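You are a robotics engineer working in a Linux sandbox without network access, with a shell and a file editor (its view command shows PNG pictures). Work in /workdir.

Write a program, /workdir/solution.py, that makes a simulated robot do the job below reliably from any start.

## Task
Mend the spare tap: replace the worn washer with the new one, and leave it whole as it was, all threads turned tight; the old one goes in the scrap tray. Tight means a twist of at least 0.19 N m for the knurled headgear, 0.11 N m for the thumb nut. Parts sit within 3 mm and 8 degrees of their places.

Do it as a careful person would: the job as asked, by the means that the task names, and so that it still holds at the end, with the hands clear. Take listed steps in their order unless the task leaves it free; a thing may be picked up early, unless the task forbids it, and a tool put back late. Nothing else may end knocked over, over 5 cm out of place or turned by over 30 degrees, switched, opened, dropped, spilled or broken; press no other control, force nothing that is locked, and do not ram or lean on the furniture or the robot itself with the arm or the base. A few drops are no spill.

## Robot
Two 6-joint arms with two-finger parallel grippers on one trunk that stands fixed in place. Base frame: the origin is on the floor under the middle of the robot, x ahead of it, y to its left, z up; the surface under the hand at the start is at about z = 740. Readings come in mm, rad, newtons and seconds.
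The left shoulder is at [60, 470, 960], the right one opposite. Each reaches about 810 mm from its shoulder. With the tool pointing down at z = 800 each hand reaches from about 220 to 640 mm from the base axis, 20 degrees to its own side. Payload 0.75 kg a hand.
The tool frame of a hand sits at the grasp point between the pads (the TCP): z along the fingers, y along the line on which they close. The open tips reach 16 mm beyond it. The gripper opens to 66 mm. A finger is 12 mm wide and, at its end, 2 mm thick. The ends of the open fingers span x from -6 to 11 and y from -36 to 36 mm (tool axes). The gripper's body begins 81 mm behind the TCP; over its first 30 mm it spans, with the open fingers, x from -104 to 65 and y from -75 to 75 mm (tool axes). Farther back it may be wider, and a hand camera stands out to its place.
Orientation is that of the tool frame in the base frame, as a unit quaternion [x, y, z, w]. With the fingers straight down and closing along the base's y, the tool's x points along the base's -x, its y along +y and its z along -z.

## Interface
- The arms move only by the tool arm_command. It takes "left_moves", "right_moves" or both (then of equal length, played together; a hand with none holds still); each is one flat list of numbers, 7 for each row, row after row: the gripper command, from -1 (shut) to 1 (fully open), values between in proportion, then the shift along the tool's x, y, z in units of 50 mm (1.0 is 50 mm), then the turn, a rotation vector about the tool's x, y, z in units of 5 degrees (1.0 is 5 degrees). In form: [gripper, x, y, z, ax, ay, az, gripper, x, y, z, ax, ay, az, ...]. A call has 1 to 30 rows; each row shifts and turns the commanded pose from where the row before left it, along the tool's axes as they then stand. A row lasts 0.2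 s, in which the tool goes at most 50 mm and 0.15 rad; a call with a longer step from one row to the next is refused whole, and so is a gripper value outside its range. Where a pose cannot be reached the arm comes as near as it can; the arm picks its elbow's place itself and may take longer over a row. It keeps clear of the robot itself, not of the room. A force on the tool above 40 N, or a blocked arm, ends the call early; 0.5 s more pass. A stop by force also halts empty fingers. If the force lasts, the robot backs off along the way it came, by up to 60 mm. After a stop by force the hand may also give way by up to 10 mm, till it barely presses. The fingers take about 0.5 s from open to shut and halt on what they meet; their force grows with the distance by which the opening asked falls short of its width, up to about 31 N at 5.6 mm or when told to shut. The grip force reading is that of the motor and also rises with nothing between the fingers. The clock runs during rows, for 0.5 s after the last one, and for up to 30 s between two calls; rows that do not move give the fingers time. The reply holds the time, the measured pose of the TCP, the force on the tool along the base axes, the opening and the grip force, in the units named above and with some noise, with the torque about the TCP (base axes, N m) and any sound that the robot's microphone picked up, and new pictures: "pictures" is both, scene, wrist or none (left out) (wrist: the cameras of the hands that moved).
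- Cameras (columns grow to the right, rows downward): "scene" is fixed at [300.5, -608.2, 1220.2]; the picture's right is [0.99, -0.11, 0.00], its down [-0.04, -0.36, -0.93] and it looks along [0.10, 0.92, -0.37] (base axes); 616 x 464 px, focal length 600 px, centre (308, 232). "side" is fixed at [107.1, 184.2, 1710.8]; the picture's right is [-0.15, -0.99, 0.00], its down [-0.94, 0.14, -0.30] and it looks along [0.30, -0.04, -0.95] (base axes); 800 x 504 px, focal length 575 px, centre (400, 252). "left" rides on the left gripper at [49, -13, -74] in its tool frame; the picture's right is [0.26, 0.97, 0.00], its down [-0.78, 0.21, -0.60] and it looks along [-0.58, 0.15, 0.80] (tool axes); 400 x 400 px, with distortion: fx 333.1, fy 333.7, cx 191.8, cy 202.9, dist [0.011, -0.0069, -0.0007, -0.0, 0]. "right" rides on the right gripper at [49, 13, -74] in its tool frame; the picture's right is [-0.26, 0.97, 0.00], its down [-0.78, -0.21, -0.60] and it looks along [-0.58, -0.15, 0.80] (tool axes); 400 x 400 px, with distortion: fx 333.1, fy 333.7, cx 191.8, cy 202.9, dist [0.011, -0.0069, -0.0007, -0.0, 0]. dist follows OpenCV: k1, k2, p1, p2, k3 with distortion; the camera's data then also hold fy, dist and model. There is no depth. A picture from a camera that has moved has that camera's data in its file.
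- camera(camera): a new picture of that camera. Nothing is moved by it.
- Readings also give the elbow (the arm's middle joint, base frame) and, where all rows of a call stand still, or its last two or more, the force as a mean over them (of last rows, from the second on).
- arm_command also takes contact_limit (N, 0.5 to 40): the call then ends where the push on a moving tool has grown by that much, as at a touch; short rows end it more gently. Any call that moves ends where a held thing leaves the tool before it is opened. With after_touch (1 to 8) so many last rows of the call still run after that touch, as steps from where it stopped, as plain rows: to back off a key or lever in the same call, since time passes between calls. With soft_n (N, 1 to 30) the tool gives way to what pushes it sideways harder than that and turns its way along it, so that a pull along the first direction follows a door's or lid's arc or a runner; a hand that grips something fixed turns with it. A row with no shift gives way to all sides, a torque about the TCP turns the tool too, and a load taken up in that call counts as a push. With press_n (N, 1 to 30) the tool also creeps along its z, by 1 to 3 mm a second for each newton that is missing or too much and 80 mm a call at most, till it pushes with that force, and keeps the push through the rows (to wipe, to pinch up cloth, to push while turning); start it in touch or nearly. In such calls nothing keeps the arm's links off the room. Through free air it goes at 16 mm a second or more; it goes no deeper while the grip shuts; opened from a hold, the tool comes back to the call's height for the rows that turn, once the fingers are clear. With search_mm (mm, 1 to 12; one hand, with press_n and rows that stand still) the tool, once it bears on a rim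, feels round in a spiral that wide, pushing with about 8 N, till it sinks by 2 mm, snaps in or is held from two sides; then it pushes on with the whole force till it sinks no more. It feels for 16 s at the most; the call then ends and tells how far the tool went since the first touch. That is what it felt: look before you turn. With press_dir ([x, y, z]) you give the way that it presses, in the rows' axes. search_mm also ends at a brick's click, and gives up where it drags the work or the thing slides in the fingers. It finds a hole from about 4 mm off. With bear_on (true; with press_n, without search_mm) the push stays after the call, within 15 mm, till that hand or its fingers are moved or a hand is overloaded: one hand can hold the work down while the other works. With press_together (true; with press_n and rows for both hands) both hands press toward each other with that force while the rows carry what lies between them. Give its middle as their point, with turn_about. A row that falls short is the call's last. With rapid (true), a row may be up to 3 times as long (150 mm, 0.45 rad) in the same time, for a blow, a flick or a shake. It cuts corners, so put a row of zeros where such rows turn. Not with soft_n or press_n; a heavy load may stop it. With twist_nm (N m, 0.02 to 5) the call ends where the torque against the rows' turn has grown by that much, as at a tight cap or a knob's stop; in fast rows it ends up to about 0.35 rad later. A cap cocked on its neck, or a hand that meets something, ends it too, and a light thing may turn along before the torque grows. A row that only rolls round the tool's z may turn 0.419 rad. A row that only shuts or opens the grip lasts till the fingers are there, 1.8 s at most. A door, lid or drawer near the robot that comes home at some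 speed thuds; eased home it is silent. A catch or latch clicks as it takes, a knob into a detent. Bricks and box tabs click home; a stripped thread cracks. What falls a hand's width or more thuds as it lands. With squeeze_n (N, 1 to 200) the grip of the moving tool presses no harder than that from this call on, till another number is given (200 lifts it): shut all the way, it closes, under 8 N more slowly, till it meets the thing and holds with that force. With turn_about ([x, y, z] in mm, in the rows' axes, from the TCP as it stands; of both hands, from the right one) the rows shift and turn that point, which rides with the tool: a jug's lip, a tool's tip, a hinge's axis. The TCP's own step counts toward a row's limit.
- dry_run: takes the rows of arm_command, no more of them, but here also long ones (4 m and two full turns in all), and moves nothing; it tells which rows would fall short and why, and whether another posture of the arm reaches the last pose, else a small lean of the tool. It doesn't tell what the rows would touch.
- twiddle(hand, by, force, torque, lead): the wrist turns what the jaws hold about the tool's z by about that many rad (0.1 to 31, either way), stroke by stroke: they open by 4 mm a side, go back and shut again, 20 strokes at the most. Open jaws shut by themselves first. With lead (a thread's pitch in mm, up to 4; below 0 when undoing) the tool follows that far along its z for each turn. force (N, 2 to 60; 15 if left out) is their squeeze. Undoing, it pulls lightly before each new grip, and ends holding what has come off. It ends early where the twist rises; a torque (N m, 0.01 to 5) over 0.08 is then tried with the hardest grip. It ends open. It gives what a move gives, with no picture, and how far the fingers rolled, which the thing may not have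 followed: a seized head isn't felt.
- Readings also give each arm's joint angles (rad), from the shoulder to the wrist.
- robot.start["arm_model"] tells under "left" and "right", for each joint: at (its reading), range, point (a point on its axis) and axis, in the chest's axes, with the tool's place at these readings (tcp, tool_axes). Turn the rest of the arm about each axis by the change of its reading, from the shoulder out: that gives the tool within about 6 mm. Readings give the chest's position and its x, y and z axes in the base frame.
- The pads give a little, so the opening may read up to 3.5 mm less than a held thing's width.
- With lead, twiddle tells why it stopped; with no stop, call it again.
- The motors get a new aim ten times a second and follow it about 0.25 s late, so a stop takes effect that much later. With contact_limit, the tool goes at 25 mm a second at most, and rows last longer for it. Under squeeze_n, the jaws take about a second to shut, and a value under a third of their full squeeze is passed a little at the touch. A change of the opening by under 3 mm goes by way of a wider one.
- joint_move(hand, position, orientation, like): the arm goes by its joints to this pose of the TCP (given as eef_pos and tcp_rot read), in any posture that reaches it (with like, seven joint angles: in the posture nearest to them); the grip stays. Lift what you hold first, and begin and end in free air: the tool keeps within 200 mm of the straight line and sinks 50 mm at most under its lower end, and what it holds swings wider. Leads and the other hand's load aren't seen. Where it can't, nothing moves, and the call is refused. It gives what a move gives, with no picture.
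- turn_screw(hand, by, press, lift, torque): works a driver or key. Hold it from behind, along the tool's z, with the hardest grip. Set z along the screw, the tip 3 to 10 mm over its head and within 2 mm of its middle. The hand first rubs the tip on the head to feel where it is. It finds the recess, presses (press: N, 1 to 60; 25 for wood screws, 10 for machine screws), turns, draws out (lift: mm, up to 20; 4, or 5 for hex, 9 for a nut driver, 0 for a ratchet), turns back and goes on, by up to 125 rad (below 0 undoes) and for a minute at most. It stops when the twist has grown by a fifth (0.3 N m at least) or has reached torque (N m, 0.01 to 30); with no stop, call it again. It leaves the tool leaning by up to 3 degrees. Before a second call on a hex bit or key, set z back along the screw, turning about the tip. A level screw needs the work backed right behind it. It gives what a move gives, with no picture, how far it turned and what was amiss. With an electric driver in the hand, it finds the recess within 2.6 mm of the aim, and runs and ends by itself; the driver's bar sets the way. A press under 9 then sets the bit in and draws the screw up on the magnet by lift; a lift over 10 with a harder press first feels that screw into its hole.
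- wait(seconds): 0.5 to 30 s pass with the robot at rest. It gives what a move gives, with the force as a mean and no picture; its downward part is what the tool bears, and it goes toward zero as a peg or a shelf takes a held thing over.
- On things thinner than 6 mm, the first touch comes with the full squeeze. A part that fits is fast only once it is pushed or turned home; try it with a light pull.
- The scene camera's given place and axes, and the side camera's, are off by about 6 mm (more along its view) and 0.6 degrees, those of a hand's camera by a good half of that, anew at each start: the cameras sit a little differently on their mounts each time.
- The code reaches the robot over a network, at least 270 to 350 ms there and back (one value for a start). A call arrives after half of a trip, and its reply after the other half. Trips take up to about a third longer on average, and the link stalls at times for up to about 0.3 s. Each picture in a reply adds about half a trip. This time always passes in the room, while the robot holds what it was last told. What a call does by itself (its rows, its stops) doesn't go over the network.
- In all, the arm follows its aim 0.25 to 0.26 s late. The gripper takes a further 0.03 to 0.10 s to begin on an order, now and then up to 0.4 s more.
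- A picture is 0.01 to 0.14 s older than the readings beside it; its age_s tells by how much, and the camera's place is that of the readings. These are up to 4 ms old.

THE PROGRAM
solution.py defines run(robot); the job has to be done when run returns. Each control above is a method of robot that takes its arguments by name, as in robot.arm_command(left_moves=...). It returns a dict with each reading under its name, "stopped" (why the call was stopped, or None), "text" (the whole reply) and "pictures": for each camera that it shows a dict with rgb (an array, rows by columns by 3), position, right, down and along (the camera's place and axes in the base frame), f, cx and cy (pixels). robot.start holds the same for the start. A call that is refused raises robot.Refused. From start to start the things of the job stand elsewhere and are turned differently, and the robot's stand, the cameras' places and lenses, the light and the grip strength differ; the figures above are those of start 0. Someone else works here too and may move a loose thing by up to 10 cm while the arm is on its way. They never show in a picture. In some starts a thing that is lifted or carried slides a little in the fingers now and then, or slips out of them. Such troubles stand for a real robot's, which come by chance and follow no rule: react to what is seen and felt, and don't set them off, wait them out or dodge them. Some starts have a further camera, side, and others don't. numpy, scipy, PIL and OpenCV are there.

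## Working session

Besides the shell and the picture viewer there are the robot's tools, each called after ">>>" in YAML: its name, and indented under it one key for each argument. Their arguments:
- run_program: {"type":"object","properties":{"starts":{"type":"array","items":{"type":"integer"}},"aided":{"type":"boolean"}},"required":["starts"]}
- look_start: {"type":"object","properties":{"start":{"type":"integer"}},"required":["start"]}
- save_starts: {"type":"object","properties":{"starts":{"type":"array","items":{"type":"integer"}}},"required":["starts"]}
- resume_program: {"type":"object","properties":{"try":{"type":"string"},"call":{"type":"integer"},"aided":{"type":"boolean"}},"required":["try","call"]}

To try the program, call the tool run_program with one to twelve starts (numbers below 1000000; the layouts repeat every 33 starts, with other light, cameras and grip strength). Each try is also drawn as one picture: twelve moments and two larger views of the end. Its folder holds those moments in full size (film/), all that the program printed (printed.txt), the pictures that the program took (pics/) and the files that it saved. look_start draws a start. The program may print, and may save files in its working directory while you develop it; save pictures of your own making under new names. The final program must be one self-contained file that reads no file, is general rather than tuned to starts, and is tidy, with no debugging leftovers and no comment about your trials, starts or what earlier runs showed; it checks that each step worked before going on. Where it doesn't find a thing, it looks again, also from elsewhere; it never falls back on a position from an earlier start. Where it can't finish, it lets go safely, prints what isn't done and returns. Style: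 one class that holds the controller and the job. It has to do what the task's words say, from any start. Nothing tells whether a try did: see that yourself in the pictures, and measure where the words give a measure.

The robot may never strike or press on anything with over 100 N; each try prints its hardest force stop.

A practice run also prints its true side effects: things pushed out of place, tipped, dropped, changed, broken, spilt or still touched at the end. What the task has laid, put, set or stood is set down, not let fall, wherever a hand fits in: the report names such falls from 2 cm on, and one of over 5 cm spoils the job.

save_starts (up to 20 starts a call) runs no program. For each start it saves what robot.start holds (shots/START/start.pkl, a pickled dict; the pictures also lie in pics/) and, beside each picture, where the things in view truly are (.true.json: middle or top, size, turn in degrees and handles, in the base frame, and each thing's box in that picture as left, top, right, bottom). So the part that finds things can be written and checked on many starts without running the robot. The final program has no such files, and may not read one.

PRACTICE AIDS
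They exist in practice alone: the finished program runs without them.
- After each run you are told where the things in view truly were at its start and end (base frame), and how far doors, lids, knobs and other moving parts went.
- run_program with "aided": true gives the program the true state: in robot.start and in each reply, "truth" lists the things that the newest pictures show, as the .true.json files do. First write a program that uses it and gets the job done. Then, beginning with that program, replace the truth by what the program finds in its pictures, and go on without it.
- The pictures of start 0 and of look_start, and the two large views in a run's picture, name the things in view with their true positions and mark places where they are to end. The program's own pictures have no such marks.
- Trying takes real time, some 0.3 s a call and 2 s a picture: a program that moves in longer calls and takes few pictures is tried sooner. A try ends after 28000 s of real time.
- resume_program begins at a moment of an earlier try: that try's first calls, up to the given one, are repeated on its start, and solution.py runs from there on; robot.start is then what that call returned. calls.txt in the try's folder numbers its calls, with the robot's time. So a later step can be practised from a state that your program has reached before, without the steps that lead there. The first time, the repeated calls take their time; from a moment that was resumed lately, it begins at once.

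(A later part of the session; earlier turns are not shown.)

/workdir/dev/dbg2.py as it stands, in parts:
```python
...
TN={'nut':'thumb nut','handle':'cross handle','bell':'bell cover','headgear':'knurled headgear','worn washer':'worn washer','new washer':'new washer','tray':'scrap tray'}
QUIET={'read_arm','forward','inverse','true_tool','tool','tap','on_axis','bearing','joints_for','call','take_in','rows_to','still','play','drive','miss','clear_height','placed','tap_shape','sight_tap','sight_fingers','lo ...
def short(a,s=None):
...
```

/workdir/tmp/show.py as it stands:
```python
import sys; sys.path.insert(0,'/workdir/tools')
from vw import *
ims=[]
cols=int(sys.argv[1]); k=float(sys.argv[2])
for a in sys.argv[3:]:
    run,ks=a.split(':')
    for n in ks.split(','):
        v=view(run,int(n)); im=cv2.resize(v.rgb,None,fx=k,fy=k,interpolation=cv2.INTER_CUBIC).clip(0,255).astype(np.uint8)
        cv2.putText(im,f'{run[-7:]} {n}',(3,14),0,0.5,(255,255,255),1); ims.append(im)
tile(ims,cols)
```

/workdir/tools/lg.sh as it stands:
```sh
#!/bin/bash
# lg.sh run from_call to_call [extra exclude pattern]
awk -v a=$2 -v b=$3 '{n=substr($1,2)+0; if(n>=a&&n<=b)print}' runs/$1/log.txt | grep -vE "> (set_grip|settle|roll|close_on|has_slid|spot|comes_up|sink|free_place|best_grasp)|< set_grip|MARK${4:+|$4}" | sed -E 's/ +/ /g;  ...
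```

```bash
cd /workdir && python tmp/show.py 4 1 039_start10:26,27,28 039_start31:32,33 039_start2:26,27 039_start9:26
```

```text
(no output)
```

View /workdir/tmp/a.png

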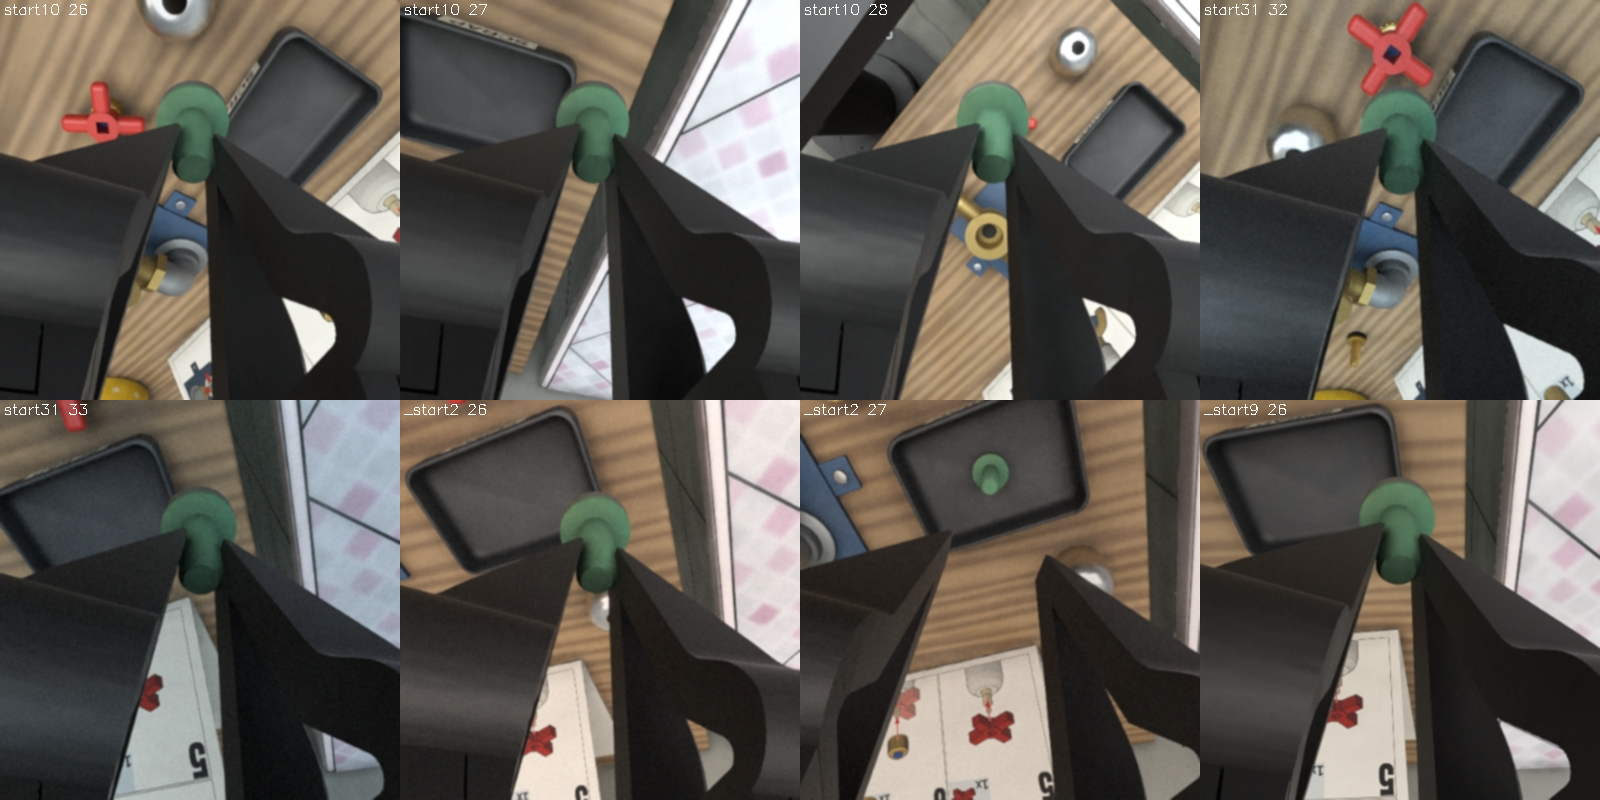

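```bash
cd /workdir && tools/lg.sh 039_start28 278 300; grep '!!' runs/039_start28/log.txt | cut -c1-400; tools/lg.sh 039_start28 385 408
```

```text
278 look 59 worn washer [46. 230.4] z117.0 y-66.0 t5 | tray [57.1 164.3] z0.0 y-88.0 t0
278 < look_at_load view59 in_hand [1.91 -0.51 40.08]
278 < look_past view59 
278 < spot {pose=<[40.36 162.65 -0.] y28 l[-0. 0.]> score=0.67} 
278 X stand_on the tray is not where it was seen
278 X scrap the tray is not where it was seen
278 X take_off the tray is not where it was seen
279 look 60 worn washer [46. 230.4] z117.0 y-66.0 t5
279 > recover worn washer
279 > back_off
280 move [-0.37 0.22 -0.3] <[46.29 230.25 170.44] y-33> j-0.21 F[1.32 -0.68 -1.36] Mz 0.0 w 10.5
280 > take_off worn washer
280 > scrap
280 > stand_on tray 4
280 > look_past <[42.26 161.88 44.08] y-34 l[-0.04 0.18]>
281 move [-0.42 0.19 0.04] <[33.5 227.97 169.96] y-34> j-0.21 F[3.5 -0.3 -1.6] Mz -0.08 w 10.5
281 > look_at_load
282 look 61 worn washer [34. 228.6] z117.0 y-68.0 t5 | tray [57.1 164.3] z0.0 y-88.0 t0
282 < look_at_load view61 in_hand [1.91 -0.51 40.08]
282 < look_past view61 
282 < spot {pose=<[56.18 163.4 -0.] y2 l[-0. 0.]> score=0.95} 
282 > look_past <[58.1 162.67 44.08] y-33 l[-0.05 0.17]>
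283 move [0.27 -0.17 -1.46] <[47.17 228.83 171.46] y-33> j-0.21 F[-3.5 2.4 -1.9] Mz -0.08 w 10.5
283 > look_at_load
284 look 62 worn washer [48. 229.4] z118.0 y-66.0 t5 | tray [57.1 164.3] z0.0 y-88.0 t0
284 < look_at_load view62 in_hand [1.91 -0.51 40.08]
284 < look_past view62 
284 < spot {pose=<[39.72 163.72 -0.] y30 l[0. 0.]> score=0.00} 
284 > search tray
285 move [-1.23 1.06 2.4] <[-32.2 45.15 308.74] y-68> j-0.32 F[-0.8 0.6 -0.3] Mz 0.06 w 10.5
286 look 63 worn washer [-38.3 57.5] z256.0 y-104.0 t20 | tray [57.1 164.3] z0.0 y-88.0 t0
286 < spot {pose=<[56.15 164.42 -0.] y2 l[-0. 0.]> score=0.95} 
286 > look_past <[58.08 163.7 44.08] y-33 l[-0.05 0.17]>
287 !! arm_command {'stopped': 'stopped in row 21 (left hand): the held thing left the tool; the commanded pose is now the measured one', 'heard': 'th
287 X look_past the worn washer slipped from the fingers
287 X stand_on the worn washer slipped from the fingers
287 X scrap the worn washer slipped from the fingers
287 X take_off the worn washer slipped from the fingers
288 look 64 worn washer [85.4 182.9] z4.0 y4.0 t0
288 > recover worn washer
288 > back_off
290 move [0. 0. -0.2] <[30.1 193.4 198.94] y-40> j-0.22 F[-4.54 3. -1.56] Mz 0.06 w 50.0
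290 > inspect worn washer
291 move [-0.35 0.04 -0.92] <[-1.15 11.79 125.92] y-83> j-0.58 F[-4.7 5.5 0.1] Mz -0.02 w 50.0
292 look 65 
292 > recentre view65
292 < recentre tap [331.42 96.25]
292 < inspect {pose=<[0. 0. 58.] y-0 l[0. 0.]> score=0.00 rise=0} 
292 > take_off worn washer
292 > fetch worn washer
293 > search worn washer
294 move [-0.61 2.2 1.51] <[-32.7 44.07 309.66] y-68> j-0.33 F[-1.8 2.1 -0.5] Mz 0.01 w 65.9
295 look 66 worn washer [86.3 182.9] z4.0 y4.0 t0
295 < spot {pose=<[85.65 183.9 -0.] y-0 l[-0. -0.]> score=0.98} 
295 > wanted_lean worn washer
295 < wanted_lean 0.00 
295 > wanted_lean worn washer
295 < wanted_lean 0.00 
295 > wanted_lean worn washer
295 < wanted_lean 0.00 
295 > wanted_lean worn washer
295 < wanted_lean 0.00 
295 > wanted_lean worn washer
295 < wanted_lean 0.00 
295 > wanted_lean worn washer
295 < wanted_lean 0.00 
295 > wanted_lean worn washer
295 < wanted_lean 0.00 
295 > wanted_lean worn washer
295 < wanted_lean 0.00 
295 > wanted_lean worn washer
295 < wanted_lean 0.00 
295 > wanted_lean worn washer
295 < wanted_lean 0.00 
295 > wanted_lean worn washer
295 < wanted_lean 0.00 
295 > wanted_lean worn washer
295 < wanted_lean 0.00 
295 > wanted_lean worn washer
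295 < wanted_lean 0.00 
295 > wanted_lean worn washer
295 < wanted_lean 0.00 
295 > wanted_lean worn washer
295 < wanted_lean 0.00 
295 > wanted_lean worn washer
295 < wanted_lean 0.00 
295 > wanted_lean worn washer
295 < wanted_lean 0.00 
295 > wanted_lean worn washer
295 < wanted_lean 0.00 
295 > wanted_lean worn washer
295 < wanted_lean 0.00 
295 > wanted_lean worn washer
295 < wanted_lean 0.00 
295 > wanted_lean worn washer
295 < wanted_lean 0.00 
295 > wanted_lean worn washer
295 < wanted_lean 0.00 
295 > wanted_lean worn washer
295 < wanted_lean 0.00 
295 > wanted_lean worn washer
295 < wanted_lean 0.00 
295 > wanted_lean worn washer
295 < wanted_lean 0.00 
295 > wanted_lean worn washer
295 < wanted_lean 0.00 
295 > wanted_lean worn washer
295 < wanted_lean 0.00 
295 > wanted_lean worn washer
295 < wanted_lean 0.00 
295 > wanted_lean worn washer
295 < wanted_lean 0.00 
295 > wanted_lean worn washer
295 < wanted_lean 0.00 
295 > wanted_lean worn washer
295 < wanted_lean 0.00 
295 > wanted_lean worn washer
295 < wanted_lean 0.00 
295 > wanted_lean worn washer
295 < wanted_lean 0.00 
295 > wanted_lean worn washer
295 < wanted_lean 0.00 
295 > wanted_lean worn washer
295 < wanted_lean 0.00 
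295 > wanted_lean worn washer
295 < wanted_lean 0.00 
295 > wanted_lean worn washer
295 < wanted_lean 0.00 
295 > wanted_lean worn washer
295 < wanted_lean 0.00 
295 > wanted_lean worn washer
295 < wanted_lean 0.00 
295 > wanted_lean worn washer
295 < wanted_lean 0.00 
295 > wanted_lean worn washer
295 < wanted_lean 0.00 
295 > wanted_lean worn washer
295 < wanted_lean 0.00 
295 > wanted_lean worn washer
295 < wanted_lean 0.00 
295 > wanted_lean worn washer
295 < wanted_lean 0.00 
295 > wanted_lean worn washer
295 < wanted_lean 0.00 
295 > wanted_lean worn washer
295 < wanted_lean 0.00 
295 > wanted_lean worn washer
295 < wanted_lean 0.00 
295 > wanted_lean worn washer
295 < wanted_lean 0.00 
295 > wanted_lean worn washer
295 < wanted_lean 0.00 
295 > wanted_lean worn washer
295 < wanted_lean 0.00 
295 > wanted_lean worn washer
295 < wanted_lean 0.00 
295 > wanted_lean worn washer
295 < wanted_lean 0.00 
295 > wanted_lean worn washer
295 < wanted_lean 0.00 
295 > wanted_lean worn washer
295 < wanted_lean 0.00 
295 > wanted_lean worn washer
295 < wanted_lean 0.00 
295 > wanted_lean worn washer
295 < wanted_lean 0.00 
295 > wanted_lean worn washer
295 < wanted_lean 0.00 
295 > wanted_lean worn washer
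295 < wanted_lean 0.00 
295 > wanted_lean worn washer
295 < wanted_lean 0.00 
295 > wanted_lean worn washer
295 < wanted_lean 0.00 
295 > wanted_lean worn washer
295 < wanted_lean 0.00 
295 > wanted_lean worn washer
295 < wanted_lean 0.00 
295 > wanted_lean worn washer
295 < wanted_lean 0.00 
295 > wanted_lean worn washer
295 < wanted_lean 0.00 
295 > wanted_lean worn washer
295 < wanted_lean 0.00 
295 > wanted_lean worn washer
295 < wanted_lean 0.00 
295 > wanted_lean worn washer
295 < wanted_lean 0.00 
295 > wanted_lean worn washer
295 < wanted_lean 0.00 
295 > wanted_lean worn washer
295 < wanted_lean 0.00 
295 > wanted_lean worn washer
295 < wanted_lean 0.00 
295 > wanted_lean worn washer
295 < wanted_lean 0.00 
295 > wanted_lean worn washer
295 < wanted_lean 0.00 
295 > wanted_lean worn washer
295 < wanted_lean 0.00 
295 > wanted_lean worn washer
295 < wanted_lean 0.00 
295 > wanted_lean worn washer
295 < wanted_lean 0.00 
295 > wanted_lean worn washer
295 < wanted_lean 0.00 
295 > wanted_lean worn washer
295 < wanted_lean 0.00 
295 > wanted_lean worn washer
295 < wanted_lean 0.00 
295 > wanted_lean worn washer
295 < wanted_lean 0.00 
295 > wanted_lean worn washer
295 < wanted_lean 0.00 
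295 > wanted_lean worn washer
295 < wanted_lean 0.00 
295 > wanted_lean worn washer
295 < wanted_lean 0.00 
295 > wanted_lean worn washer
295 < wanted_lean 0.00 
295 > wanted_lean worn washer
295 < wanted_lean 0.00 
295 > wanted_lean worn washer
295 < wanted_lean 0.00 
295 > wanted_lean worn washer
295 < wanted_lean 0.00 
295 > wanted_lean worn washer
295 < wanted_lean 0.00 
295 > wanted_lean worn washer
295 < wanted_lean 0.00 
295 > wanted_lean worn washer
295 < wanted_lean 0.00 
295 > wanted_lean worn washer
295 < wanted_lean 0.00 
295 > wanted_lean worn washer
295 < wanted_lean 0.00 
295 > wanted_lean worn washer
295 < wanted_lean 0.00 
295 > wanted_lean worn washer
295 < wanted_lean 0.00 
295 > wanted_lean worn washer
295 < wanted_lean 0.00 
295 > wanted_lean worn washer
295 < wanted_lean 0.00 
295 > wanted_lean worn washer
295 < wanted_lean 0.00 
295 > wanted_lean worn washer
295 < wanted_lean 0.00 
295 > wanted_lean worn washer
295 < wanted_lean 0.00 
295 > wanted_lean worn washer
295 < wanted_lean 0.00 
295 > wanted_lean worn washer
295 < wanted_lean 0.00 
295 > wanted_lean worn washer
295 < wanted_lean 0.00 
295 > wanted_lean worn washer
295 < wanted_lean 0.00 
295 > wanted_lean worn washer
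295 < wanted_lean 0.00 
295 > wanted_lean worn washer
295 < wanted_lean 0.00 
295 > wanted_lean worn washer
295 < wanted_lean 0.00 
295 > wanted_lean worn washer
295 < wanted_lean 0.00 
295 > wanted_lean worn washer
295 < wanted_lean 0.00 
295 > wanted_lean worn washer
295 < wanted_lean 0.00 
295 > wanted_lean worn washer
295 < wanted_lean 0.00 
295 > wanted_lean worn washer
295 < wanted_lean 0.00 
295 > wanted_lean worn washer
295 < wanted_lean 0.00 
295 > wanted_lean worn washer
295 < wanted_lean 0.00 
295 > wanted_lean worn washer
295 < wanted_lean 0.00 
295 > wanted_lean worn washer
295 < wanted_lean 0.00 
295 > wanted_lean worn washer
295 < wanted_lean 0.00 
295 > wanted_lean worn washer
295 < wanted_lean 0.00 
295 > wanted_lean worn washer
295 < wanted_lean 0.00 
295 > wanted_lean worn washer
295 < wanted_lean 0.00 
295 > wanted_lean worn washer
295 < wanted_lean 0.00 
295 > wanted_lean worn washer
295 < wanted_lean 0.00 
295 > wanted_lean worn washer
295 < wanted_lean 0.00 
295 > wanted_lean worn washer
295 < wanted_lean 0.00 
295 > wanted_lean worn washer
295 < wanted_lean 0.00 
295 > wanted_lean worn washer
295 < wanted_lean 0.00 
295 > wanted_lean worn washer
295 < wanted_lean 0.00 
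295 > wanted_lean worn washer
295 < wanted_lean 0.00 
295 > wanted_lean worn washer
295 < wanted_lean 0.00 
295 > wanted_lean worn washer
295 < wanted_lean 0.00 
295 > wanted_lean worn washer
295 < wanted_lean 0.00 
295 > wanted_lean worn washer
295 < wanted_lean 0.00 
295 > wanted_lean worn washer
295 < wanted_lean 0.00 
295 > wanted_lean worn washer
295 < wanted_lean 0.00 
295 > wanted_lean worn washer
295 < wanted_lean 0.00 
295 > wanted_lean worn washer
295 < wanted_lean 0.00 
295 > wanted_lean worn washer
295 < wanted_lean 0.00 
295 > wanted_lean worn washer
295 < wanted_lean 0.00 
295 > wanted_lean worn washer
295 < wanted_lean 0.00 
295 > wanted_lean worn washer
295 < wanted_lean 0.00 
295 > wanted_lean worn washer
295 < wanted_lean 0.00 
295 > wanted_lean worn washer
295 < wanted_lean 0.00 
295 > wanted_lean worn washer
295 < wanted_lean 0.00 
295 > wanted_lean worn washer
295 < wanted_lean 0.00 
295 > wanted_lean worn washer
295 < wanted_lean 0.00 
295 > wanted_lean worn washer
295 < wanted_lean 0.00 
295 > wanted_lean worn washer
295 < wanted_lean 0.00 
295 > wanted_lean worn washer
295 < wanted_lean 0.00 
295 > wanted_lean worn washer
295 < wanted_lean 0.00 
295 > wanted_lean worn washer
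295 < wanted_lean 0.00 
295 > wanted_lean worn washer
295 < wanted_lean 0.00 
295 > wanted_lean worn washer
295 < wanted_lean 0.00 
295 > wanted_lean worn washer
295 < wanted_lean 0.00 
295 > wanted_lean worn washer
295 < wanted_lean 0.00 
295 > wanted_lean worn washer
295 < wanted_lean 0.00 
295 > wanted_lean worn washer
295 < wanted_lean 0.00 
295 > wanted_lean worn washer
295 < wanted_lean 0.00 
295 > wanted_lean worn washer
295 < wanted_lean 0.00 
295 > wanted_lean worn washer
295 < wanted_lean 0.00 
295 > wanted_lean worn washer
295 < wanted_lean 0.00 
295 > wanted_lean worn washer
295 < wanted_lean 0.00 
295 > wanted_lean worn washer
295 < wanted_lean 0.00 
295 > wanted_lean worn washer
295 < wanted_lean 0.00 
295 > wanted_lean worn washer
295 < wanted_lean 0.00 
295 > wanted_lean worn washer
295 < wanted_lean 0.00 
295 > wanted_lean worn washer
295 < wanted_lean 0.00 
295 > wanted_lean worn washer
295 < wanted_lean 0.00 
295 > wanted_lean worn washer
295 < wanted_lean 0.00 
295 > wanted_lean worn washer
295 < wanted_lean 0.00 
295 > wanted_lean worn washer
295 < wanted_lean 0.00 
295 < best_grasp <[85.74 181.4 40.] y-88 l[0. 0.]> 
296 move [-2.93 4.35 -5.65] <[88.03 192.16 118.65] y-88> j-1.14 F[1.3 -1.6 2.5] Mz 0.03 w 65.9
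297 move [0.56 -0.19 1.02] <[84.72 196.6 103.98] y-88> j-1.14 F[-3.3 2.9 0.1] Mz 0.02 w 65.9
298 look 67 worn washer [86.3 182.9] z4.0 y4.0 t0
298 < spot {pose=<[85.77 180.78 -0.] y-0 l[-0. 0.]> score=0.96} 
300 move [-1.72 0.23 -0.22] <[87.55 178.09 61.22] y-88> j-1.10 F[0.5 0.8 0.8] Mz 0.04 w 30.0
[287 707s]            !! arm_command {'stopped': 'stopped in row 21 (left hand): the held thing left the tool; the commanded pose is now the measured one', 'heard': 'thud', 'stopped in row 21 (left hand)': 'the held thing left the tool; the commanded pose is now the measured one'}
385 trim [14.99 22.41 3.21] <[-17.54 -23.38 107.63] y53> j1.99 F[-5. -6.2 5.7] Mz 0.24 w 23.3
386 trim [10.92 26.96 -2.39] <[-15.46 -29.01 105.83] y52> j2.08 F[-3.3 -8.8 8.9] Mz 0.07 w 23.3
387 trim [0.46 22.24 -4.34] <[-6.83 -25.92 103.61] y52> j2.16 F[-0.4 -7.5 9.] Mz -0.01 w 23.1
388 trim [-5.76 19.64 -3.7] <[-1.56 -24.53 102.41] y51> j2.19 F[1.6 -6. 6.7] Mz -0.13 w 23.3
389 trim [-8.34 16.56 -2.93] <[0.71 -22.47 101.26] y52> j2.19 F[3.6 -7. 6.7] Mz -0.08 w 23.3
390 trim [-9.94 14.3 -2.83] <[2.29 -21.09 100.87] y52> j2.20 F[3.7 -6.6 7.5] Mz 0.0 w 23.3
390 < sink 9.83 
391 < roll True <[-29.49 -35.15 92.63] y136> j-2.61 F[-8.5 -5.4 2.7] Mz 0.17 w 23.3
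392 trim [-5.39 5.9 6.93] <[-24.53 -40.53 93.2] y137> j-2.60 F[-2.2 7. -0.6] Mz -0.04 w 23.3
393 trim [-3.79 5.51 8.74] <[-25.95 -40.26 93.42] y136> j-2.61 F[-3.1 6.8 -0.6] Mz -0.05 w 23.3
394 trim [-4.28 5.93 9.32] <[-25.46 -40.78 94.81] y136> j-2.61 F[0.3 2. -1.2] Mz 0.0 w 23.3
395 < comes_up False 
395 < goes_on True 
395 > screw_home headgear 4.40
395 > regrip headgear 74.40 2.62
397 < roll True <[-20.69 -47.05 87.83] y72> j2.62 F[-0.3 2.3 0.9] Mz -0.08 w 52.3
398 move [-0.14 9.84 8.46] <[-0.08 -9.11 89.53] y72> j2.14 F[-0.9 -0.5 -1.] Mz 0.05 w 52.5
399 move [-2.84 -0.71 6.82] <[2.76 1.18 91.18] y72> j2.13 F[0.4 0.4 -0.4] Mz -0.03 w 52.3
400 trim [-0.63 -0.14 2.99] <[0.64 0.65 95.01] y72> j2.13 F[-3.1 6. 0.6] Mz -0.03 w 52.3
402 X close_on the fingers missed the headgear
402 X regrip the fingers missed the headgear
402 X screw_home the fingers missed the headgear
402 X put_on the fingers missed the headgear
403 look 81 headgear [-10.7 -55.9] z-18.0 y-119.0 t114
403 > recover headgear
403 > back_off
404 move [-1.66 3.31 5.14] <[1.5 -4.56 168.86] y72> j2.13 F[2.6 -5. 1.7] Mz 0.03 w 51.7
404 > inspect headgear
405 move [-0.88 0.91 1.64] <[2.38 -5.47 172.36] y72> j2.13 F[0.3 0.3 1.1] Mz -0.04 w 51.7
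406 move [0.17 -0.06 2.78] <[-1.67 11.96 171.22] y-83> j-0.58 F[-0.8 -0.3 0.3] Mz 0.08 w 51.7
407 look 82 headgear [-10.7 -55.9] z-18.0 y-119.0 t114
407 > recentre view82
407 < recentre tap [331.27 96.29]
407 < inspect {pose=<[0. 0. 70.] y-0 l[0. 0.]> score=0.00 rise=0.00} 
407 > put_on headgear
407 > fetch headgear
408 > search headgear
```

```bash
cd /workdir && ls runs/039_start28 | grep -v pkl | grep -v jpg; ls runs/039_start28/film; python - <<'E'
import cv2,glob,numpy as np
a=[cv2.imread(f) for f in sorted(glob.glob('shots/28/pics/*.png'))]
print([x.shape for x in a],sorted(glob.glob('shots/28/pics/*.png')))
E
```

```text
calls.txt
film
film.png
log.txt
pics
printed.txt
solution.py
00_0s.png
01_56s.png
02_96s.png
03_159s.png
04_248s.png
05_391s.png
06_539s.png
07_748s.png
08_920s.png
09_1142s.png
10_1338s.png
11_1629s.png
[(400, 400, 3), (400, 400, 3), (464, 616, 3), (504, 800, 3)] ['shots/28/pics/000_left.png', 'shots/28/pics/000_right.png', 'shots/28/pics/000_scene.png', 'shots/28/pics/000_side.png']
```

```bash
cd /workdir && sed -i "s/QUIET={'read_arm',/QUIET={'wanted_lean','read_arm',/" dev/dbg2.py && sed -i 's/|< set_grip|MARK/|wanted_lean|< set_grip|MARK/' tools/lg.sh && tools/lg.sh 039_start28 358 386
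```

```text
359 move [-0.05 0.24 1.62] <[4.2 -5.36 115.96] y-54> j-0.07 F[4.7 -6.9 -1.3] Mz 0.02 w 30.4
359 > inspect new washer
360 move [0. -0.55 0.06] <[4.19 -4.82 124.93] y-54> j-0.07 F[6.3 -8.3 -0.3] Mz 0.06 w 30.4
361 move [1.44 -0.71 -1.02] <[-2.96 12.61 126.02] y-82> j-0.57 F[1.1 -2.3 -0.5] Mz 0.04 w 30.4
362 look 76 new washer [0. 0.] z58.0 y172.0 t0
362 > recentre view76
362 < recentre tap [331.44 96.22]
362 < inspect {pose=<[0. 0. 58.] y-0 l[0. 0.]> score=1.00 rise=0} 
362 > put_on headgear
362 > fetch headgear
363 < best_grasp <[-33.56 178.23 22.] y-9 l[0. 0.]> 
364 move [-0.32 0.7 -5.03] <[-48.13 180.08 130.03] y-9> j0.49 F[2.6 -1.4 0.] Mz -0.03 w 65.9
365 move [-0.46 0.69 -4.98] <[-47.95 180.12 91.98] y-9> j0.48 F[0.8 -0.6 0.] Mz 0.04 w 65.9
366 look 77 headgear [-34.7 178.5] z0.0 y26.0 t0
366 < spot {pose=<[-34.44 178.57 0.] y-0 l[-0. 0.]> score=0.94} 
368 move [0.51 -0.98 -1.29] <[-34.46 179.47 99.29] y-9> j0.46 F[1.1 0.3 -1.4] Mz -0.04 w 52.1
369 move [-1.26 0.66 -2.28] <[-32.76 177.85 24.28] y-9> j0.46 F[-0.2 0.3 -1.4] Mz -0.03 w 52.1
370 look 78 headgear [-34.7 178.5] z0.0 y26.0 t0
371 trim [0.19 0.53 -0.39] <[-34.13 177.84 22.39] y-9> j0.46 F[-0.6 -1. -2.2] Mz 0.04 w 52.1
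372 < close_on in_hand [0.24 0.96 22.5] tilt [0.03 -0.16] part <[-34.42 178.45 0.] y171 l[0. 0.]> w 37.0 
373 look 79 headgear [-34.7 177.5] z0.0 y26.0 t0
374 move [-1.48 0.87 -2.02] <[-33.07 176.82 49.52] y-9> j0.46 F[2.8 -1.3 -1.7] Mz -0.06 w 23.1
374 > offer headgear
375 move [1.14 0.32 1.01] <[-34.09 176.43 140.49] y-10> j0.46 F[-0.2 0.8 -2.4] Mz 0.0 w 23.1
376 move [0.59 -4.81 4.57] <[-0.41 4.81 136.93] y55> j1.83 F[-3.1 5.7 -2.6] Mz 0.07 w 23.1
376 > look_at_load
377 look 80 headgear [-1. 3.] z88.0 y85.0 t2
377 < look_at_load view80 in_hand [0.22 -0.06 22.5]
377 > recentre view80
377 < recentre tap [331.44 96.22]
377 > goes_on 0.95 [0. 0. 0.]
378 move [0.22 -3.84 -7.74] <[-0.08 3.92 134.24] y55> j1.83 F[-6.7 11.5 13.3] Mz 0.07 w 23.1
379 move [1.5 -2.76 -5.86] <[-1.36 2.94 132.36] y55> j1.83 F[-11.1 14.7 15.1] Mz 0.13 w 23.1
380 trim [1.61 -1.9 -5.48] <[-1.45 2.13 131.98] y55> j1.83 F[-7.7 11.3 20.5] Mz 0.01 w 23.1
381 trim [1.26 -1.22 -5.58] <[-1.14 1.54 132.08] y55> j1.83 F[-11.1 15.4 18.9] Mz -0.03 w 23.1
382 trim [1.78 0.33 -5.6] <[-1.64 0.04 132.1] y55> j1.83 F[-10.6 13. 21.3] Mz 0.0 w 23.1
383 trim [13.1 14.2 4.01] <[-13.01 -13.48 124.48] y53> j1.84 F[-6.7 0.2 9.4] Mz 0.14 w 23.3
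384 trim [13.4 17.52 8.88] <[-14.5 -17.57 112.6] y53> j1.90 F[-6.5 -2.8 1.4] Mz 0.17 w 23.3
385 trim [14.99 22.41 3.21] <[-17.54 -23.38 107.63] y53> j1.99 F[-5. -6.2 5.7] Mz 0.24 w 23.3
386 trim [10.92 26.96 -2.39] <[-15.46 -29.01 105.83] y52> j2.08 F[-3.3 -8.8 8.9] Mz 0.07 w 23.3
```

```bash
cd /workdir && python tmp/show.py 4 1 039_start28:76,77,78,79,80,81,82,83
```

```text
(no output)
```

View /workdir/tmp/a.png

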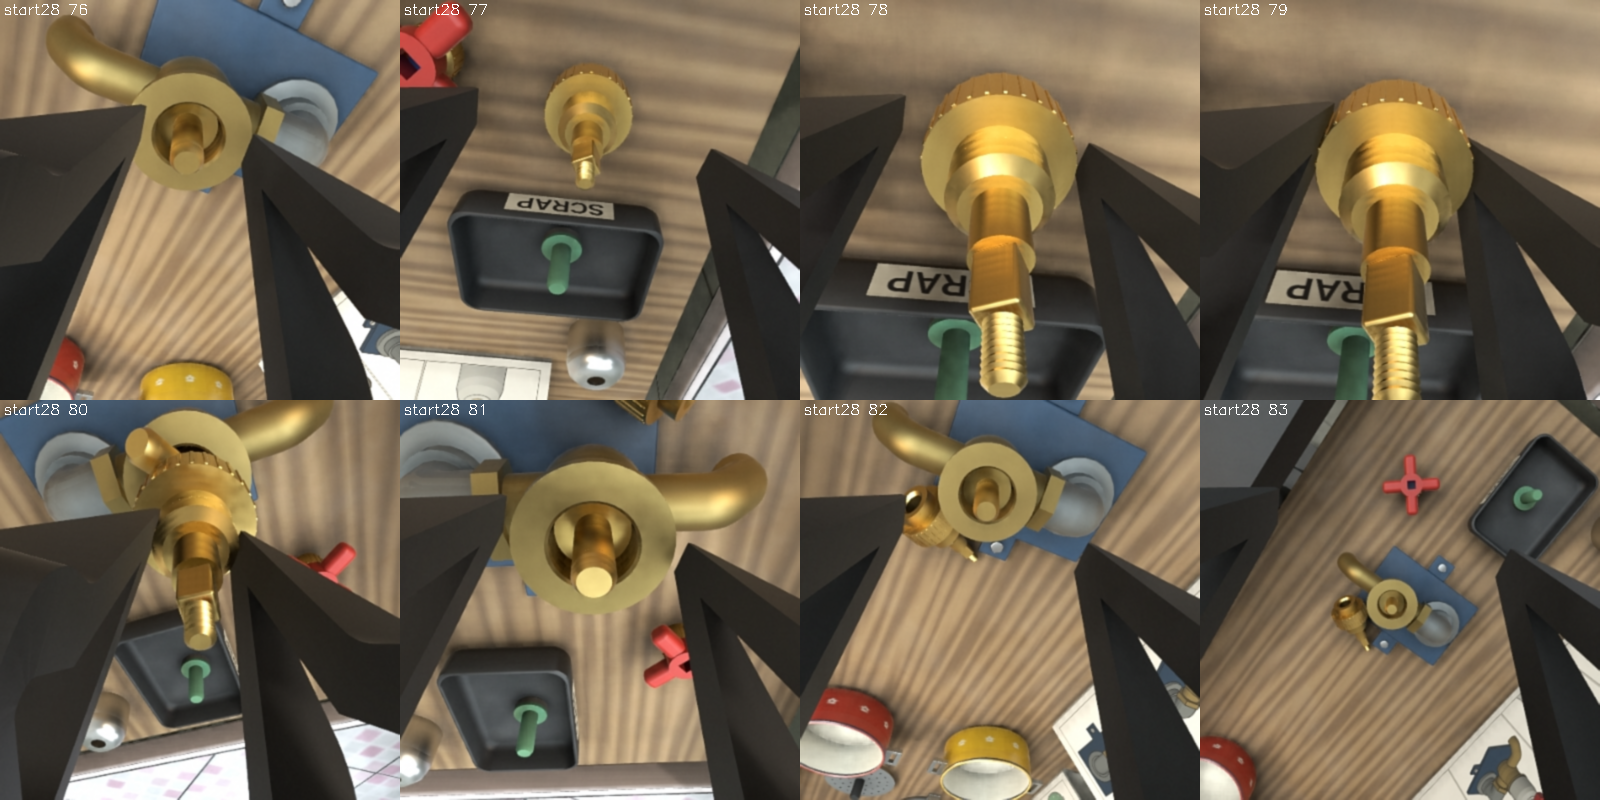

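```bash
cd /workdir && tools/lg.sh 039_start4 222 240;  tools/lg.sh 039_start27 296 332; grep '!!' runs/039_start27/log.txt | grep -v 'torque grew'| cut -c1-330
```

```text
222 move [-1.91 -1.51 1.64] <[-42.85 -115.35 59.36] y-57> j0.04 F[3.4 -5. 0.] Mz -0.01 w 30.0
223 trim [-0.43 -1.36 0.29] <[-44.28 -115.45 60.71] y-57> j0.04 F[1.8 -3.4 0.2] Mz 0.02 w 30.0
224 move [-0.36 -2.27 1.45] <[-44.34 -114.56 38.55] y-57> j0.03 F[-1. 2. -0.7] Mz -0.01 w 30.0
225 look 29 new washer [-45.8 -115.5] z0.0 y17.0 t0
226 trim [-0.04 0.46 1.12] <[-44.3 -116.47 38.88] y-57> j0.03 F[2.1 -4.1 -1.5] Mz 0.05 w 30.0
227 < close_on in_hand [2.3 0.44 38.97] tilt [-0.09 -0.29] part <[-45.72 -113.97 -0.] y-0 l[-0. 0.]> w 10.6 
228 look 30 new washer [-46.8 -114.5] z0.0 y17.0 t0
229 !! arm_command {'stopped': 'stopped in row 6 (left hand): the held thing left the tool; the commanded pose is now the measured one', 'stopped in r
229 X fetch the new washer slipped from the fingers
229 X put_on the new washer slipped from the fingers
230 look 31 new washer [-46.8 -113.5] z0.0 y21.0 t0
230 > recover new washer
230 > back_off
232 move [0.88 -0.61 3.14] <[-46.39 -114.46 109.86] y-57> j0.04 F[0.3 -1.1 -1.8] Mz 0.02 w 49.7
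232 > inspect new washer
233 move [0.4 -1.69 0.17] <[-46.8 -112.79 124.83] y-57> j0.04 F[-4.3 7.2 -1.6] Mz -0.02 w 49.7
234 move [0.76 1.38 -1.88] <[-4.39 10.12 126.88] y-73> j-0.48 F[-1.3 1.2 -2.2] Mz 0.0 w 49.7
235 look 32 new washer [-46.8 -113.5] z0.0 y21.0 t0
235 > recentre view32
235 < recentre tap [386.79 155.98]
235 < inspect {pose=<[0. 0. 58.] y-0 l[0. 0.]> score=0.00 rise=0} 
235 > put_on new washer
235 > fetch new washer
236 > search new washer
237 move [1.03 0.3 -1.94] <[-36.09 33.25 312.71] y-58> j-0.22 F[-7. 7.1 -4.3] Mz 0.02 w 65.7
238 look 33 new washer [-46.8 -113.5] z0.0 y21.0 t0
238 < spot {pose=<[-48.42 -114.4 0.] y-0 l[-0. 0.]> score=0.84} 
238 < best_grasp <[-47.06 -116.5 40.] y-57 l[0. 0.]> 
239 move [-1.6 -0.3 -0.44] <[-53.64 -103.66 113.44] y-57> j0.03 F[-1. 1.6 0.2] Mz 0.05 w 65.7
240 move [-0.64 -2.55 2.96] <[-54.59 -101.45 102.04] y-57> j0.03 F[0.2 0.4 -0.5] Mz -0.03 w 65.7
296 trim [-0.23 -0.76 -4.78] <[0.53 1.06 97.92] y56> j1.88 F[-5.8 6.3 3.6] Mz 0.06 w 37.0
297 trim [-0.23 -0.77 -4.78] <[0.53 1.06 97.92] y56> j1.88 F[-4.6 5.5 2.1] Mz 0.03 w 37.0
298 trim [-0.18 -0.8 -4.76] <[0.54 1.07 97.89] y56> j1.88 F[-2.6 2.1 5.] Mz -0.03 w 37.0
299 trim [-0.18 -0.8 -4.76] <[0.54 1.07 97.89] y56> j1.88 F[-2.5 3.1 2.9] Mz 0.0 w 37.0
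299 < sink 4.76 
300 < roll True <[-1.17 0.43 97.18] y159> j-2.61 F[-5.4 4.8 2.8] Mz 0.08 w 37.0
301 trim [0.29 -0.13 7.5] <[-1.47 0.52 97.18] y159> j-2.61 F[5.5 -5.9 -11.] Mz -0.02 w 37.0
302 trim [0.29 -0.13 9.4] <[-1.47 0.52 97.28] y159> j-2.61 F[3.7 -5.4 -15.9] Mz -0.04 w 37.0
303 trim [0.39 -0.13 11.4] <[-1.57 0.51 97.28] y159> j-2.61 F[4.1 -5.5 -17.] Mz -0.05 w 37.0
304 < comes_up False 
304 < goes_on True 
304 > screw_home headgear 4.40
304 > regrip headgear 74.40 2.62
306 < roll True <[-1.77 1.11 97.38] y98> j2.61 F[-1.3 3.9 -0.7] Mz -0.08 w 51.8
307 move [-0.31 2.21 -0.83] <[0.14 -1.66 98.83] y98> j2.61 F[3.8 -6.6 0.] Mz 0.1 w 51.8
308 trim [-0.21 -0.64 -0.98] <[0.06 1.04 98.98] y98> j2.61 F[-1.8 1.8 -0.8] Mz -0.05 w 51.8
309 < close_on in_hand [1.1 -0.09 24.68] tilt [-0.5 -0.54] part <[-0. 0. 74.4] y98 l[-0. 0.]> w 37.4 
310 < roll True <[-0.95 0.51 97.99] y158> j-2.61 F[-1.8 2.3 -0.1] Mz 0.15 w 37.0
310 > regrip headgear 72.73 2.62
312 < roll True <[-0.85 0.23 98.48] y97> j2.60 F[0.3 -2.1 -0.8] Mz -0.11 w 52.2
313 < close_on in_hand [0.49 -0.14 25.77] tilt [-0.26 -0.6] part <[0. 0. 72.73] y97 l[-0. -0.]> w 37.4 
315 < roll True <[-0.46 0.3 97.2] y159> j-2.61 F[0.1 -1.2 -0.4] Mz 0.17 w 37.4
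315 > regrip headgear 71.07 2.62
317 < roll True <[-0.85 0.02 97.58] y97> j2.60 F[1.5 -2.9 -1.7] Mz -0.09 w 52.5
318 < close_on in_hand [0.42 -0.21 26.61] tilt [-0.28 -0.44] part <[0. -0. 71.07] y97 l[-0. -0.]> w 37.4 
320 X roll the headgear slipped from the fingers
320 X screw_home the headgear slipped from the fingers
320 X put_on the headgear slipped from the fingers
321 look 37 headgear [0. 0.] z70.0 y-86.0 t0
321 > recover headgear
321 > back_off
322 !! arm_command {'stopped': 'stopped in row 4 (left hand): the held thing left the tool; the commanded pose is now the measured one', 'stopped in r
322 X back_off the arm was stopped on its way
322 X recover the arm was stopped on its way
322 > recover headgear
322 > back_off
324 move [1.85 -1.92 9.62] <[18.37 -6.96 164.4] y159> j-2.63 F[-0.8 0.9 -1.2] Mz 0.01 w 50.0
324 > inspect headgear
325 move [0.44 0.1 5.26] <[18. -7.11 168.74] y159> j-2.63 F[3.3 -3.6 0.8] Mz -0.01 w 50.0
326 move [0.45 -1.26 4.85] <[-2.36 13.04 169.15] y-81> j-0.54 F[2.9 -2.4 -0.4] Mz -0.03 w 50.0
327 look 38 headgear [0. 0.] z70.0 y-86.0 t0
327 > recentre view38
327 < recentre tap [345.28 103.54]
327 < inspect {pose=<[-0.22 -0.36 69.86] y0 l[-0. -0.]> score=0.49 rise=-0.14} 
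327 > put_on headgear
327 > take_off headgear
327 > take_from_tap headgear
327 > inspect headgear
328 move [-0.31 0.89 0.02] <[-1.61 10.96 173.98] y-80> j-0.53 F[1.3 -1.1 0.6] Mz 0.01 w 50.0
329 look 39 headgear [0. 0.] z70.0 y-86.0 t0
329 > recentre view39
329 < recentre tap [345.21 103.67]
329 < inspect {pose=<[-0.14 -0.27 70.2] y0 l[-0. -0.]> score=0.47 rise=0.20} 
329 > unscrew headgear 0
329 > reach_for headgear 70 -3.53
331 move [0.06 -0.33 5.08] <[-0.47 0.45 168.92] y158> j-2.64 F[5.2 -7.3 0.3] Mz -0.04 w 52.2
332 move [0.21 -0.39 2.07] <[-0.62 0.52 120.93] y158> j-2.64 F[0.9 -1.3 -1.1] Mz 0.03 w 52.2
[322 730s]        !! arm_command {'stopped': 'stopped in row 4 (left hand): the held thing left the tool; the commanded pose is now the measured one', 'stopped in row 4 (left hand)': 'the held thing left the tool; the commanded pose is now the measured one'}
```

```bash
cd /workdir && tools/lg.sh 039_start29 414 432;  tools/lg.sh 039_start9 316 352 'move|trim'; cat tools/slid.py
```

```text
414 look 50 handle [0. 0.] z124.0 y-88.0 t0
414 > recentre view50
414 < recentre tap [338.19 98.08]
414 < inspect {pose=<[0.01 -0.2 124.24] y2 l[0. -0.]> score=0.93 rise=0.24} 
414 > put_on nut
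414 > fetch nut
415 < best_grasp <[-47.56 137.31 17.] y89 l[0. 0.]> 
417 move [0.55 1.06 -2.45] <[-48.39 121.35 176.45] y89> j2.39 F[-1.7 2.1 0.4] Mz -0.13 w 66.0
418 move [-1.46 1.85 -2.44] <[-46.34 120.53 84.44] y89> j2.39 F[-0.3 -0.6 0.3] Mz 0.05 w 66.0
419 look 51 nut [-48.2 136.9] z0.0 y73.0 t0
419 < spot {pose=<[-47.27 136.39 -0.] y-0 l[-0. 0.]> score=0.84} 
421 move [-2.25 -0.83 -0.78] <[-45.06 137.75 39.28] y90> j2.35 F[-1.4 -0.3 -0.6] Mz 0.04 w 36.0
422 trim [0.47 0.63 -1.09] <[-47.64 136.35 39.58] y89> j2.33 F[-2.4 2.6 0.6] Mz 0.05 w 36.0
423 move [-1.51 -1.72 -0.15] <[-45.78 138.59 17.15] y90> j2.35 F[-1.3 1.7 -1.3] Mz -0.01 w 36.0
424 look 52 nut [-68.3 216.9] z0.0 y77.0 t0
424 X fetch the nut is not between the fingers
424 X put_on the nut is not between the fingers
425 look 53 nut [-68.3 216.9] z0.0 y77.0 t0
425 > recover nut
425 > back_off
426 move [-0.97 1.25 -0.23] <[-44.82 137.4 174.23] y89> j2.35 F[1.9 -1.7 -0.6] Mz 0.01 w 36.0
426 > put_on nut
426 > fetch nut
427 < best_grasp <[-47.26 136.89 17.] y89 l[0. 0.]> 
428 move [-1.19 -0.74 0.99] <[-46.25 122.65 173.01] y89> j2.38 F[-0.5 1.1 -1.6] Mz -0.03 w 66.0
429 move [-0.88 -0.77 -0.3] <[-46.53 122.62 82.3] y89> j2.38 F[0.2 0.6 -0.9] Mz 0.08 w 66.0
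430 look 54 nut [-68.3 216.9] z0.0 y77.0 t0
430 < spot {pose=<[-67.02 217.27 0.] y0 l[-0. 0.]> score=0.83} 
430 < best_grasp <[-66.63 217.59 17.] y39 l[0. 0.]> 
431 move [-0.39 0.3 -1.31] <[-46.17 122.35 175.31] y90> j2.39 F[3. -0.9 -1.2] Mz -0.05 w 66.0
432 move [-0.69 1.96 -2.2] <[-77.7 206.35 176.2] y39> j1.36 F[2.2 -2.4 1.3] Mz -0.06 w 66.0
318 look 37 headgear [0. 0.] z70.0 y-90.0 t0
318 > recentre view37
318 < recentre tap [388.25 144.64]
318 < inspect {pose=<[-0.25 -0.36 69.08] y0 l[-0. -0.]> score=0.46 rise=-0.92} 
318 > put_on bell
318 > fetch bell
319 < best_grasp <[-36.56 179.91 20.] y-27 l[0. 0.]> 
322 look 38 bell [-124.1 184.6] z0.0 y-71.0 t0
322 < spot {pose=<[116.28 205.58 -0.] y-0 l[0. 0.]> score=0.00} 
322 > search bell
325 look 39 bell [-124.1 184.6] z0.0 y-71.0 t0
325 < spot {pose=<[-165.33 56.92 -0.] y-0 l[0. 0.]> score=0.00} 
327 look 40 bell [-124.1 184.6] z0.0 y-71.0 t0
327 < spot {pose=<[-33.25 -272.99 -0.] y-0 l[0. 0.]> score=0.00} 
329 look 41 bell [-124.1 184.6] z0.0 y-71.0 t0
329 < spot {pose=None score=0.00} 
331 look 42 bell [-124.1 184.6] z0.0 y-71.0 t0
331 < spot {pose=None score=0.00} 
333 look 43 bell [-124.1 184.6] z0.0 y-71.0 t0
333 < spot {pose=None score=0.00} 
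335 look 44 bell [-124.1 184.6] z0.0 y-71.0 t0
335 < spot {pose=<[-122.92 185.17 -0.] y-0 l[-0. 0.]> score=0.77} 
337 look 45 bell [-124.1 184.6] z0.0 y-71.0 t0
337 < spot {pose=<[-123.25 185.23 -0.] y-0 l[0. 0.]> score=0.79} 
339 look 46 bell [-124.1 184.6] z0.0 y-71.0 t0
339 < spot {pose=<[-122.37 185.39 -0.] y-0 l[-0. 0.]> score=0.79} 
341 look 47 bell [-124.1 184.6] z0.0 y-71.0 t0
341 < spot {pose=<[176.96 216.07 -0.] y-0 l[0. 0.]> score=0.00} 
343 look 48 bell [-124.1 184.6] z0.0 y-71.0 t0
343 < spot {pose=None score=0.00} 
343 < best_grasp <[-122.6 185.35 20.2] y-169 l[-9.77 -1.86]> 
347 look 49 bell [-124.1 184.6] z0.0 y-71.0 t0
347 < spot {pose=<[-122.38 186.02 -0.] y-0 l[-0. -0.]> score=0.60} 
347 > search bell
351 look 50 bell [-124.1 184.6] z0.0 y-71.0 t0
351 < spot {pose=<[-165.08 56.47 -0.] y-0 l[0. 0.]> score=0.00} 
import sys; sys.path.insert(0,'/workdir/tools')
from vw import *
from see import *
import glob,re
TN={'nut':'thumb nut','handle':'cross handle','bell':'bell cover','headgear':'knurled headgear','worn washer':'worn washer','new washer':'new washer'}
res={}
for run in sys.argv[1:]:
    run=run.split('/')[-1]
    for f in sorted(glob.glob(f'/workdir/runs/{run}/v*.pkl')):
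        d=pickle.load(open(f,'rb'))
        if not d['held']: continue
        foot=(d['tool']@d['in_hand'])[2,3]
        t=[t for t in d['tr'] if t['name']==TN[d['held']]]
        if foot<770 or not t: continue
        v=view(run,d['k']); true=foot-t[0]['foot_top_z'][0]
        S=np.arange(-2,24.)
        sc=np.array([likeness(v,np.linalg.inv(v.in_hand@frame(-UP*s))@v.camera,SHAPES[v.held]) for s in S])
        at=np.hypot(*((d['tool']@d['in_hand'])[:2,3]-d['tap'][:2,3]))<10
        res.setdefault((v.held,bool(at)),[]).append(f'{true:.0f}/{S[sc.argmax()]:.0f}({sc.max():.2f},{sc.max()-sc[2]:.2f})')
for k in sorted(res): print(k,' '.join(res[k]))
```

```bash
cd /workdir && awk '{n=substr($1,2)+0; if(n>=318&&n<=324)print}' runs/039_start27/log.txt | cut -c1-250; grep -E '^ *(318|319|320|321|322|323)\b' runs/039_start27/calls.txt | cut -c1-300;  tools/lg.sh 039_start9 347 385 'move|trim' | grep -v 'pose=None'; python tmp/show.py 4 1 039_start27:36,37,38 039_start9:44,46,49,56,60
```

```text
[318 711s]            < set_grip  <[-0.45  0.23 97.68] y97 l[0.4  0.34]> j5 2.60 F[ 1.24 -1.61 -0.35] Mz -0.12 w 37.4
[318 711s]          < close_on  in_hand [ 0.42 -0.21 26.61] tilt [-0.28 -0.44] part <[ 0.   -0.   71.07] y97 l[-0. -0.]> w 37.4 
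[318 711s]        > roll -5.24 0.12 twist_nm=0.15
[320 727s]        X roll the headgear slipped from the fingers
[320 727s]      X screw_home the headgear slipped from the fingers
[320 727s]    X put_on the headgear slipped from the fingers
[321 727s]    · look 37 headgear [0. 0.] z70.0 y-86.0 t0
[321 727s]    > recover headgear
[321 727s]      > back_off
[322 730s]        !! arm_command {'stopped': 'stopped in row 4 (left hand): the held thing left the tool; the commanded pose is now the measured one', 'stopped in row 4 (left hand)': 'the held thing left the tool; the commanded pose is now the measur
[322 730s]      X back_off the arm was stopped on its way
[322 730s]    X recover the arm was stopped on its way
[322 730s]    > recover headgear
[322 730s]      > back_off
[322 730s]        > set_grip 50
[323 731s]        < set_grip  <[ 20.04  -8.68 119.88] y159 l[ 3.23 -2.72]> j5 -2.63 F[-1.3   1.36  1.99] Mz 0.05 w 50.0
[324 734s]        · move [ 1.85 -1.92  9.62] [-1.1  -1.01  0.12] <[ 18.37  -6.96 164.4 ] y159 l[ 2.22 -1.63]> j5 -2.63 F[-0.8  0.9 -1.2] Mz 0.01 w 50.0
[324 734s]      > inspect headgear
318 710.8 s arm_command
319 721.2 s arm_command
320 727.4 s arm_command
321 727.7 s camera
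322 729.5 s arm_command
323 731.2 s arm_command
347 look 49 bell [-124.1 184.6] z0.0 y-71.0 t0
347 < spot {pose=<[-122.38 186.02 -0.] y-0 l[-0. -0.]> score=0.60} 
347 > search bell
351 look 50 bell [-124.1 184.6] z0.0 y-71.0 t0
351 < spot {pose=<[-165.08 56.47 -0.] y-0 l[0. 0.]> score=0.00} 
353 look 51 bell [-124.1 184.6] z0.0 y-71.0 t0
353 < spot {pose=<[-39.58 -270.33 -0.] y-0 l[0. 0.]> score=0.00} 
355 look 52 bell [-124.1 184.6] z0.0 y-71.0 t0
357 look 53 bell [-124.1 184.6] z0.0 y-71.0 t0
359 look 54 bell [-124.1 184.6] z0.0 y-71.0 t0
359 < spot {pose=<[-95.16 -298.16 -0.] y-0 l[0. 0.]> score=0.00} 
361 look 55 bell [-124.1 184.6] z0.0 y-71.0 t0
361 < spot {pose=<[-122.75 185.37 -0.] y-0 l[-0. 0.]> score=0.78} 
363 look 56 bell [-124.1 184.6] z0.0 y-71.0 t0
363 < spot {pose=<[-123.15 185.26 -0.] y-0 l[0. 0.]> score=0.80} 
365 look 57 bell [-124.1 184.6] z0.0 y-71.0 t0
365 < spot {pose=<[-122.48 185.67 -0.] y-0 l[-0. 0.]> score=0.77} 
367 look 58 bell [-124.1 184.6] z0.0 y-71.0 t0
367 < spot {pose=<[173.7 216.62 -0.] y-0 l[0. 0.]> score=0.00} 
369 look 59 bell [-124.1 184.6] z0.0 y-71.0 t0
369 < best_grasp <[-123.37 185.22 20.2] y-169 l[-9.78 -1.84]> 
373 look 60 bell [-124.1 184.6] z0.0 y-71.0 t0
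373 < spot {pose=<[-122.54 185.9 -0.] y-0 l[-0. -0.]> score=0.60} 
377 look 61 bell [-124.1 184.6] z0.0 y-71.0 t0
379 < close_on in_hand [3.29 -0.61 20.51] tilt [-9.87 0.43] part <[-121.8 186. -0.] y-0 l[-0. -0.]> w 46.9 
380 look 62 bell [-124.1 184.6] z0.0 y-71.0 t0
381 > set_aside
381 > stand_on_bench
381 < free_place <[-92.88 -74.26 20.78] y-120 l[-4.5 -8.8]> 
381 > look_past <[-92.88 -74.26 20.78] y-120 l[-4.5 -8.8]>
383 > look_at_load
384 look 63 bell [-130.9 25.6] z165.0 y-21.0 t1
384 < look_at_load view63 in_hand [3.07 -0.28 20.55]
384 < look_past view63 
384 > stand [295. 70. 740.] -2.09
```

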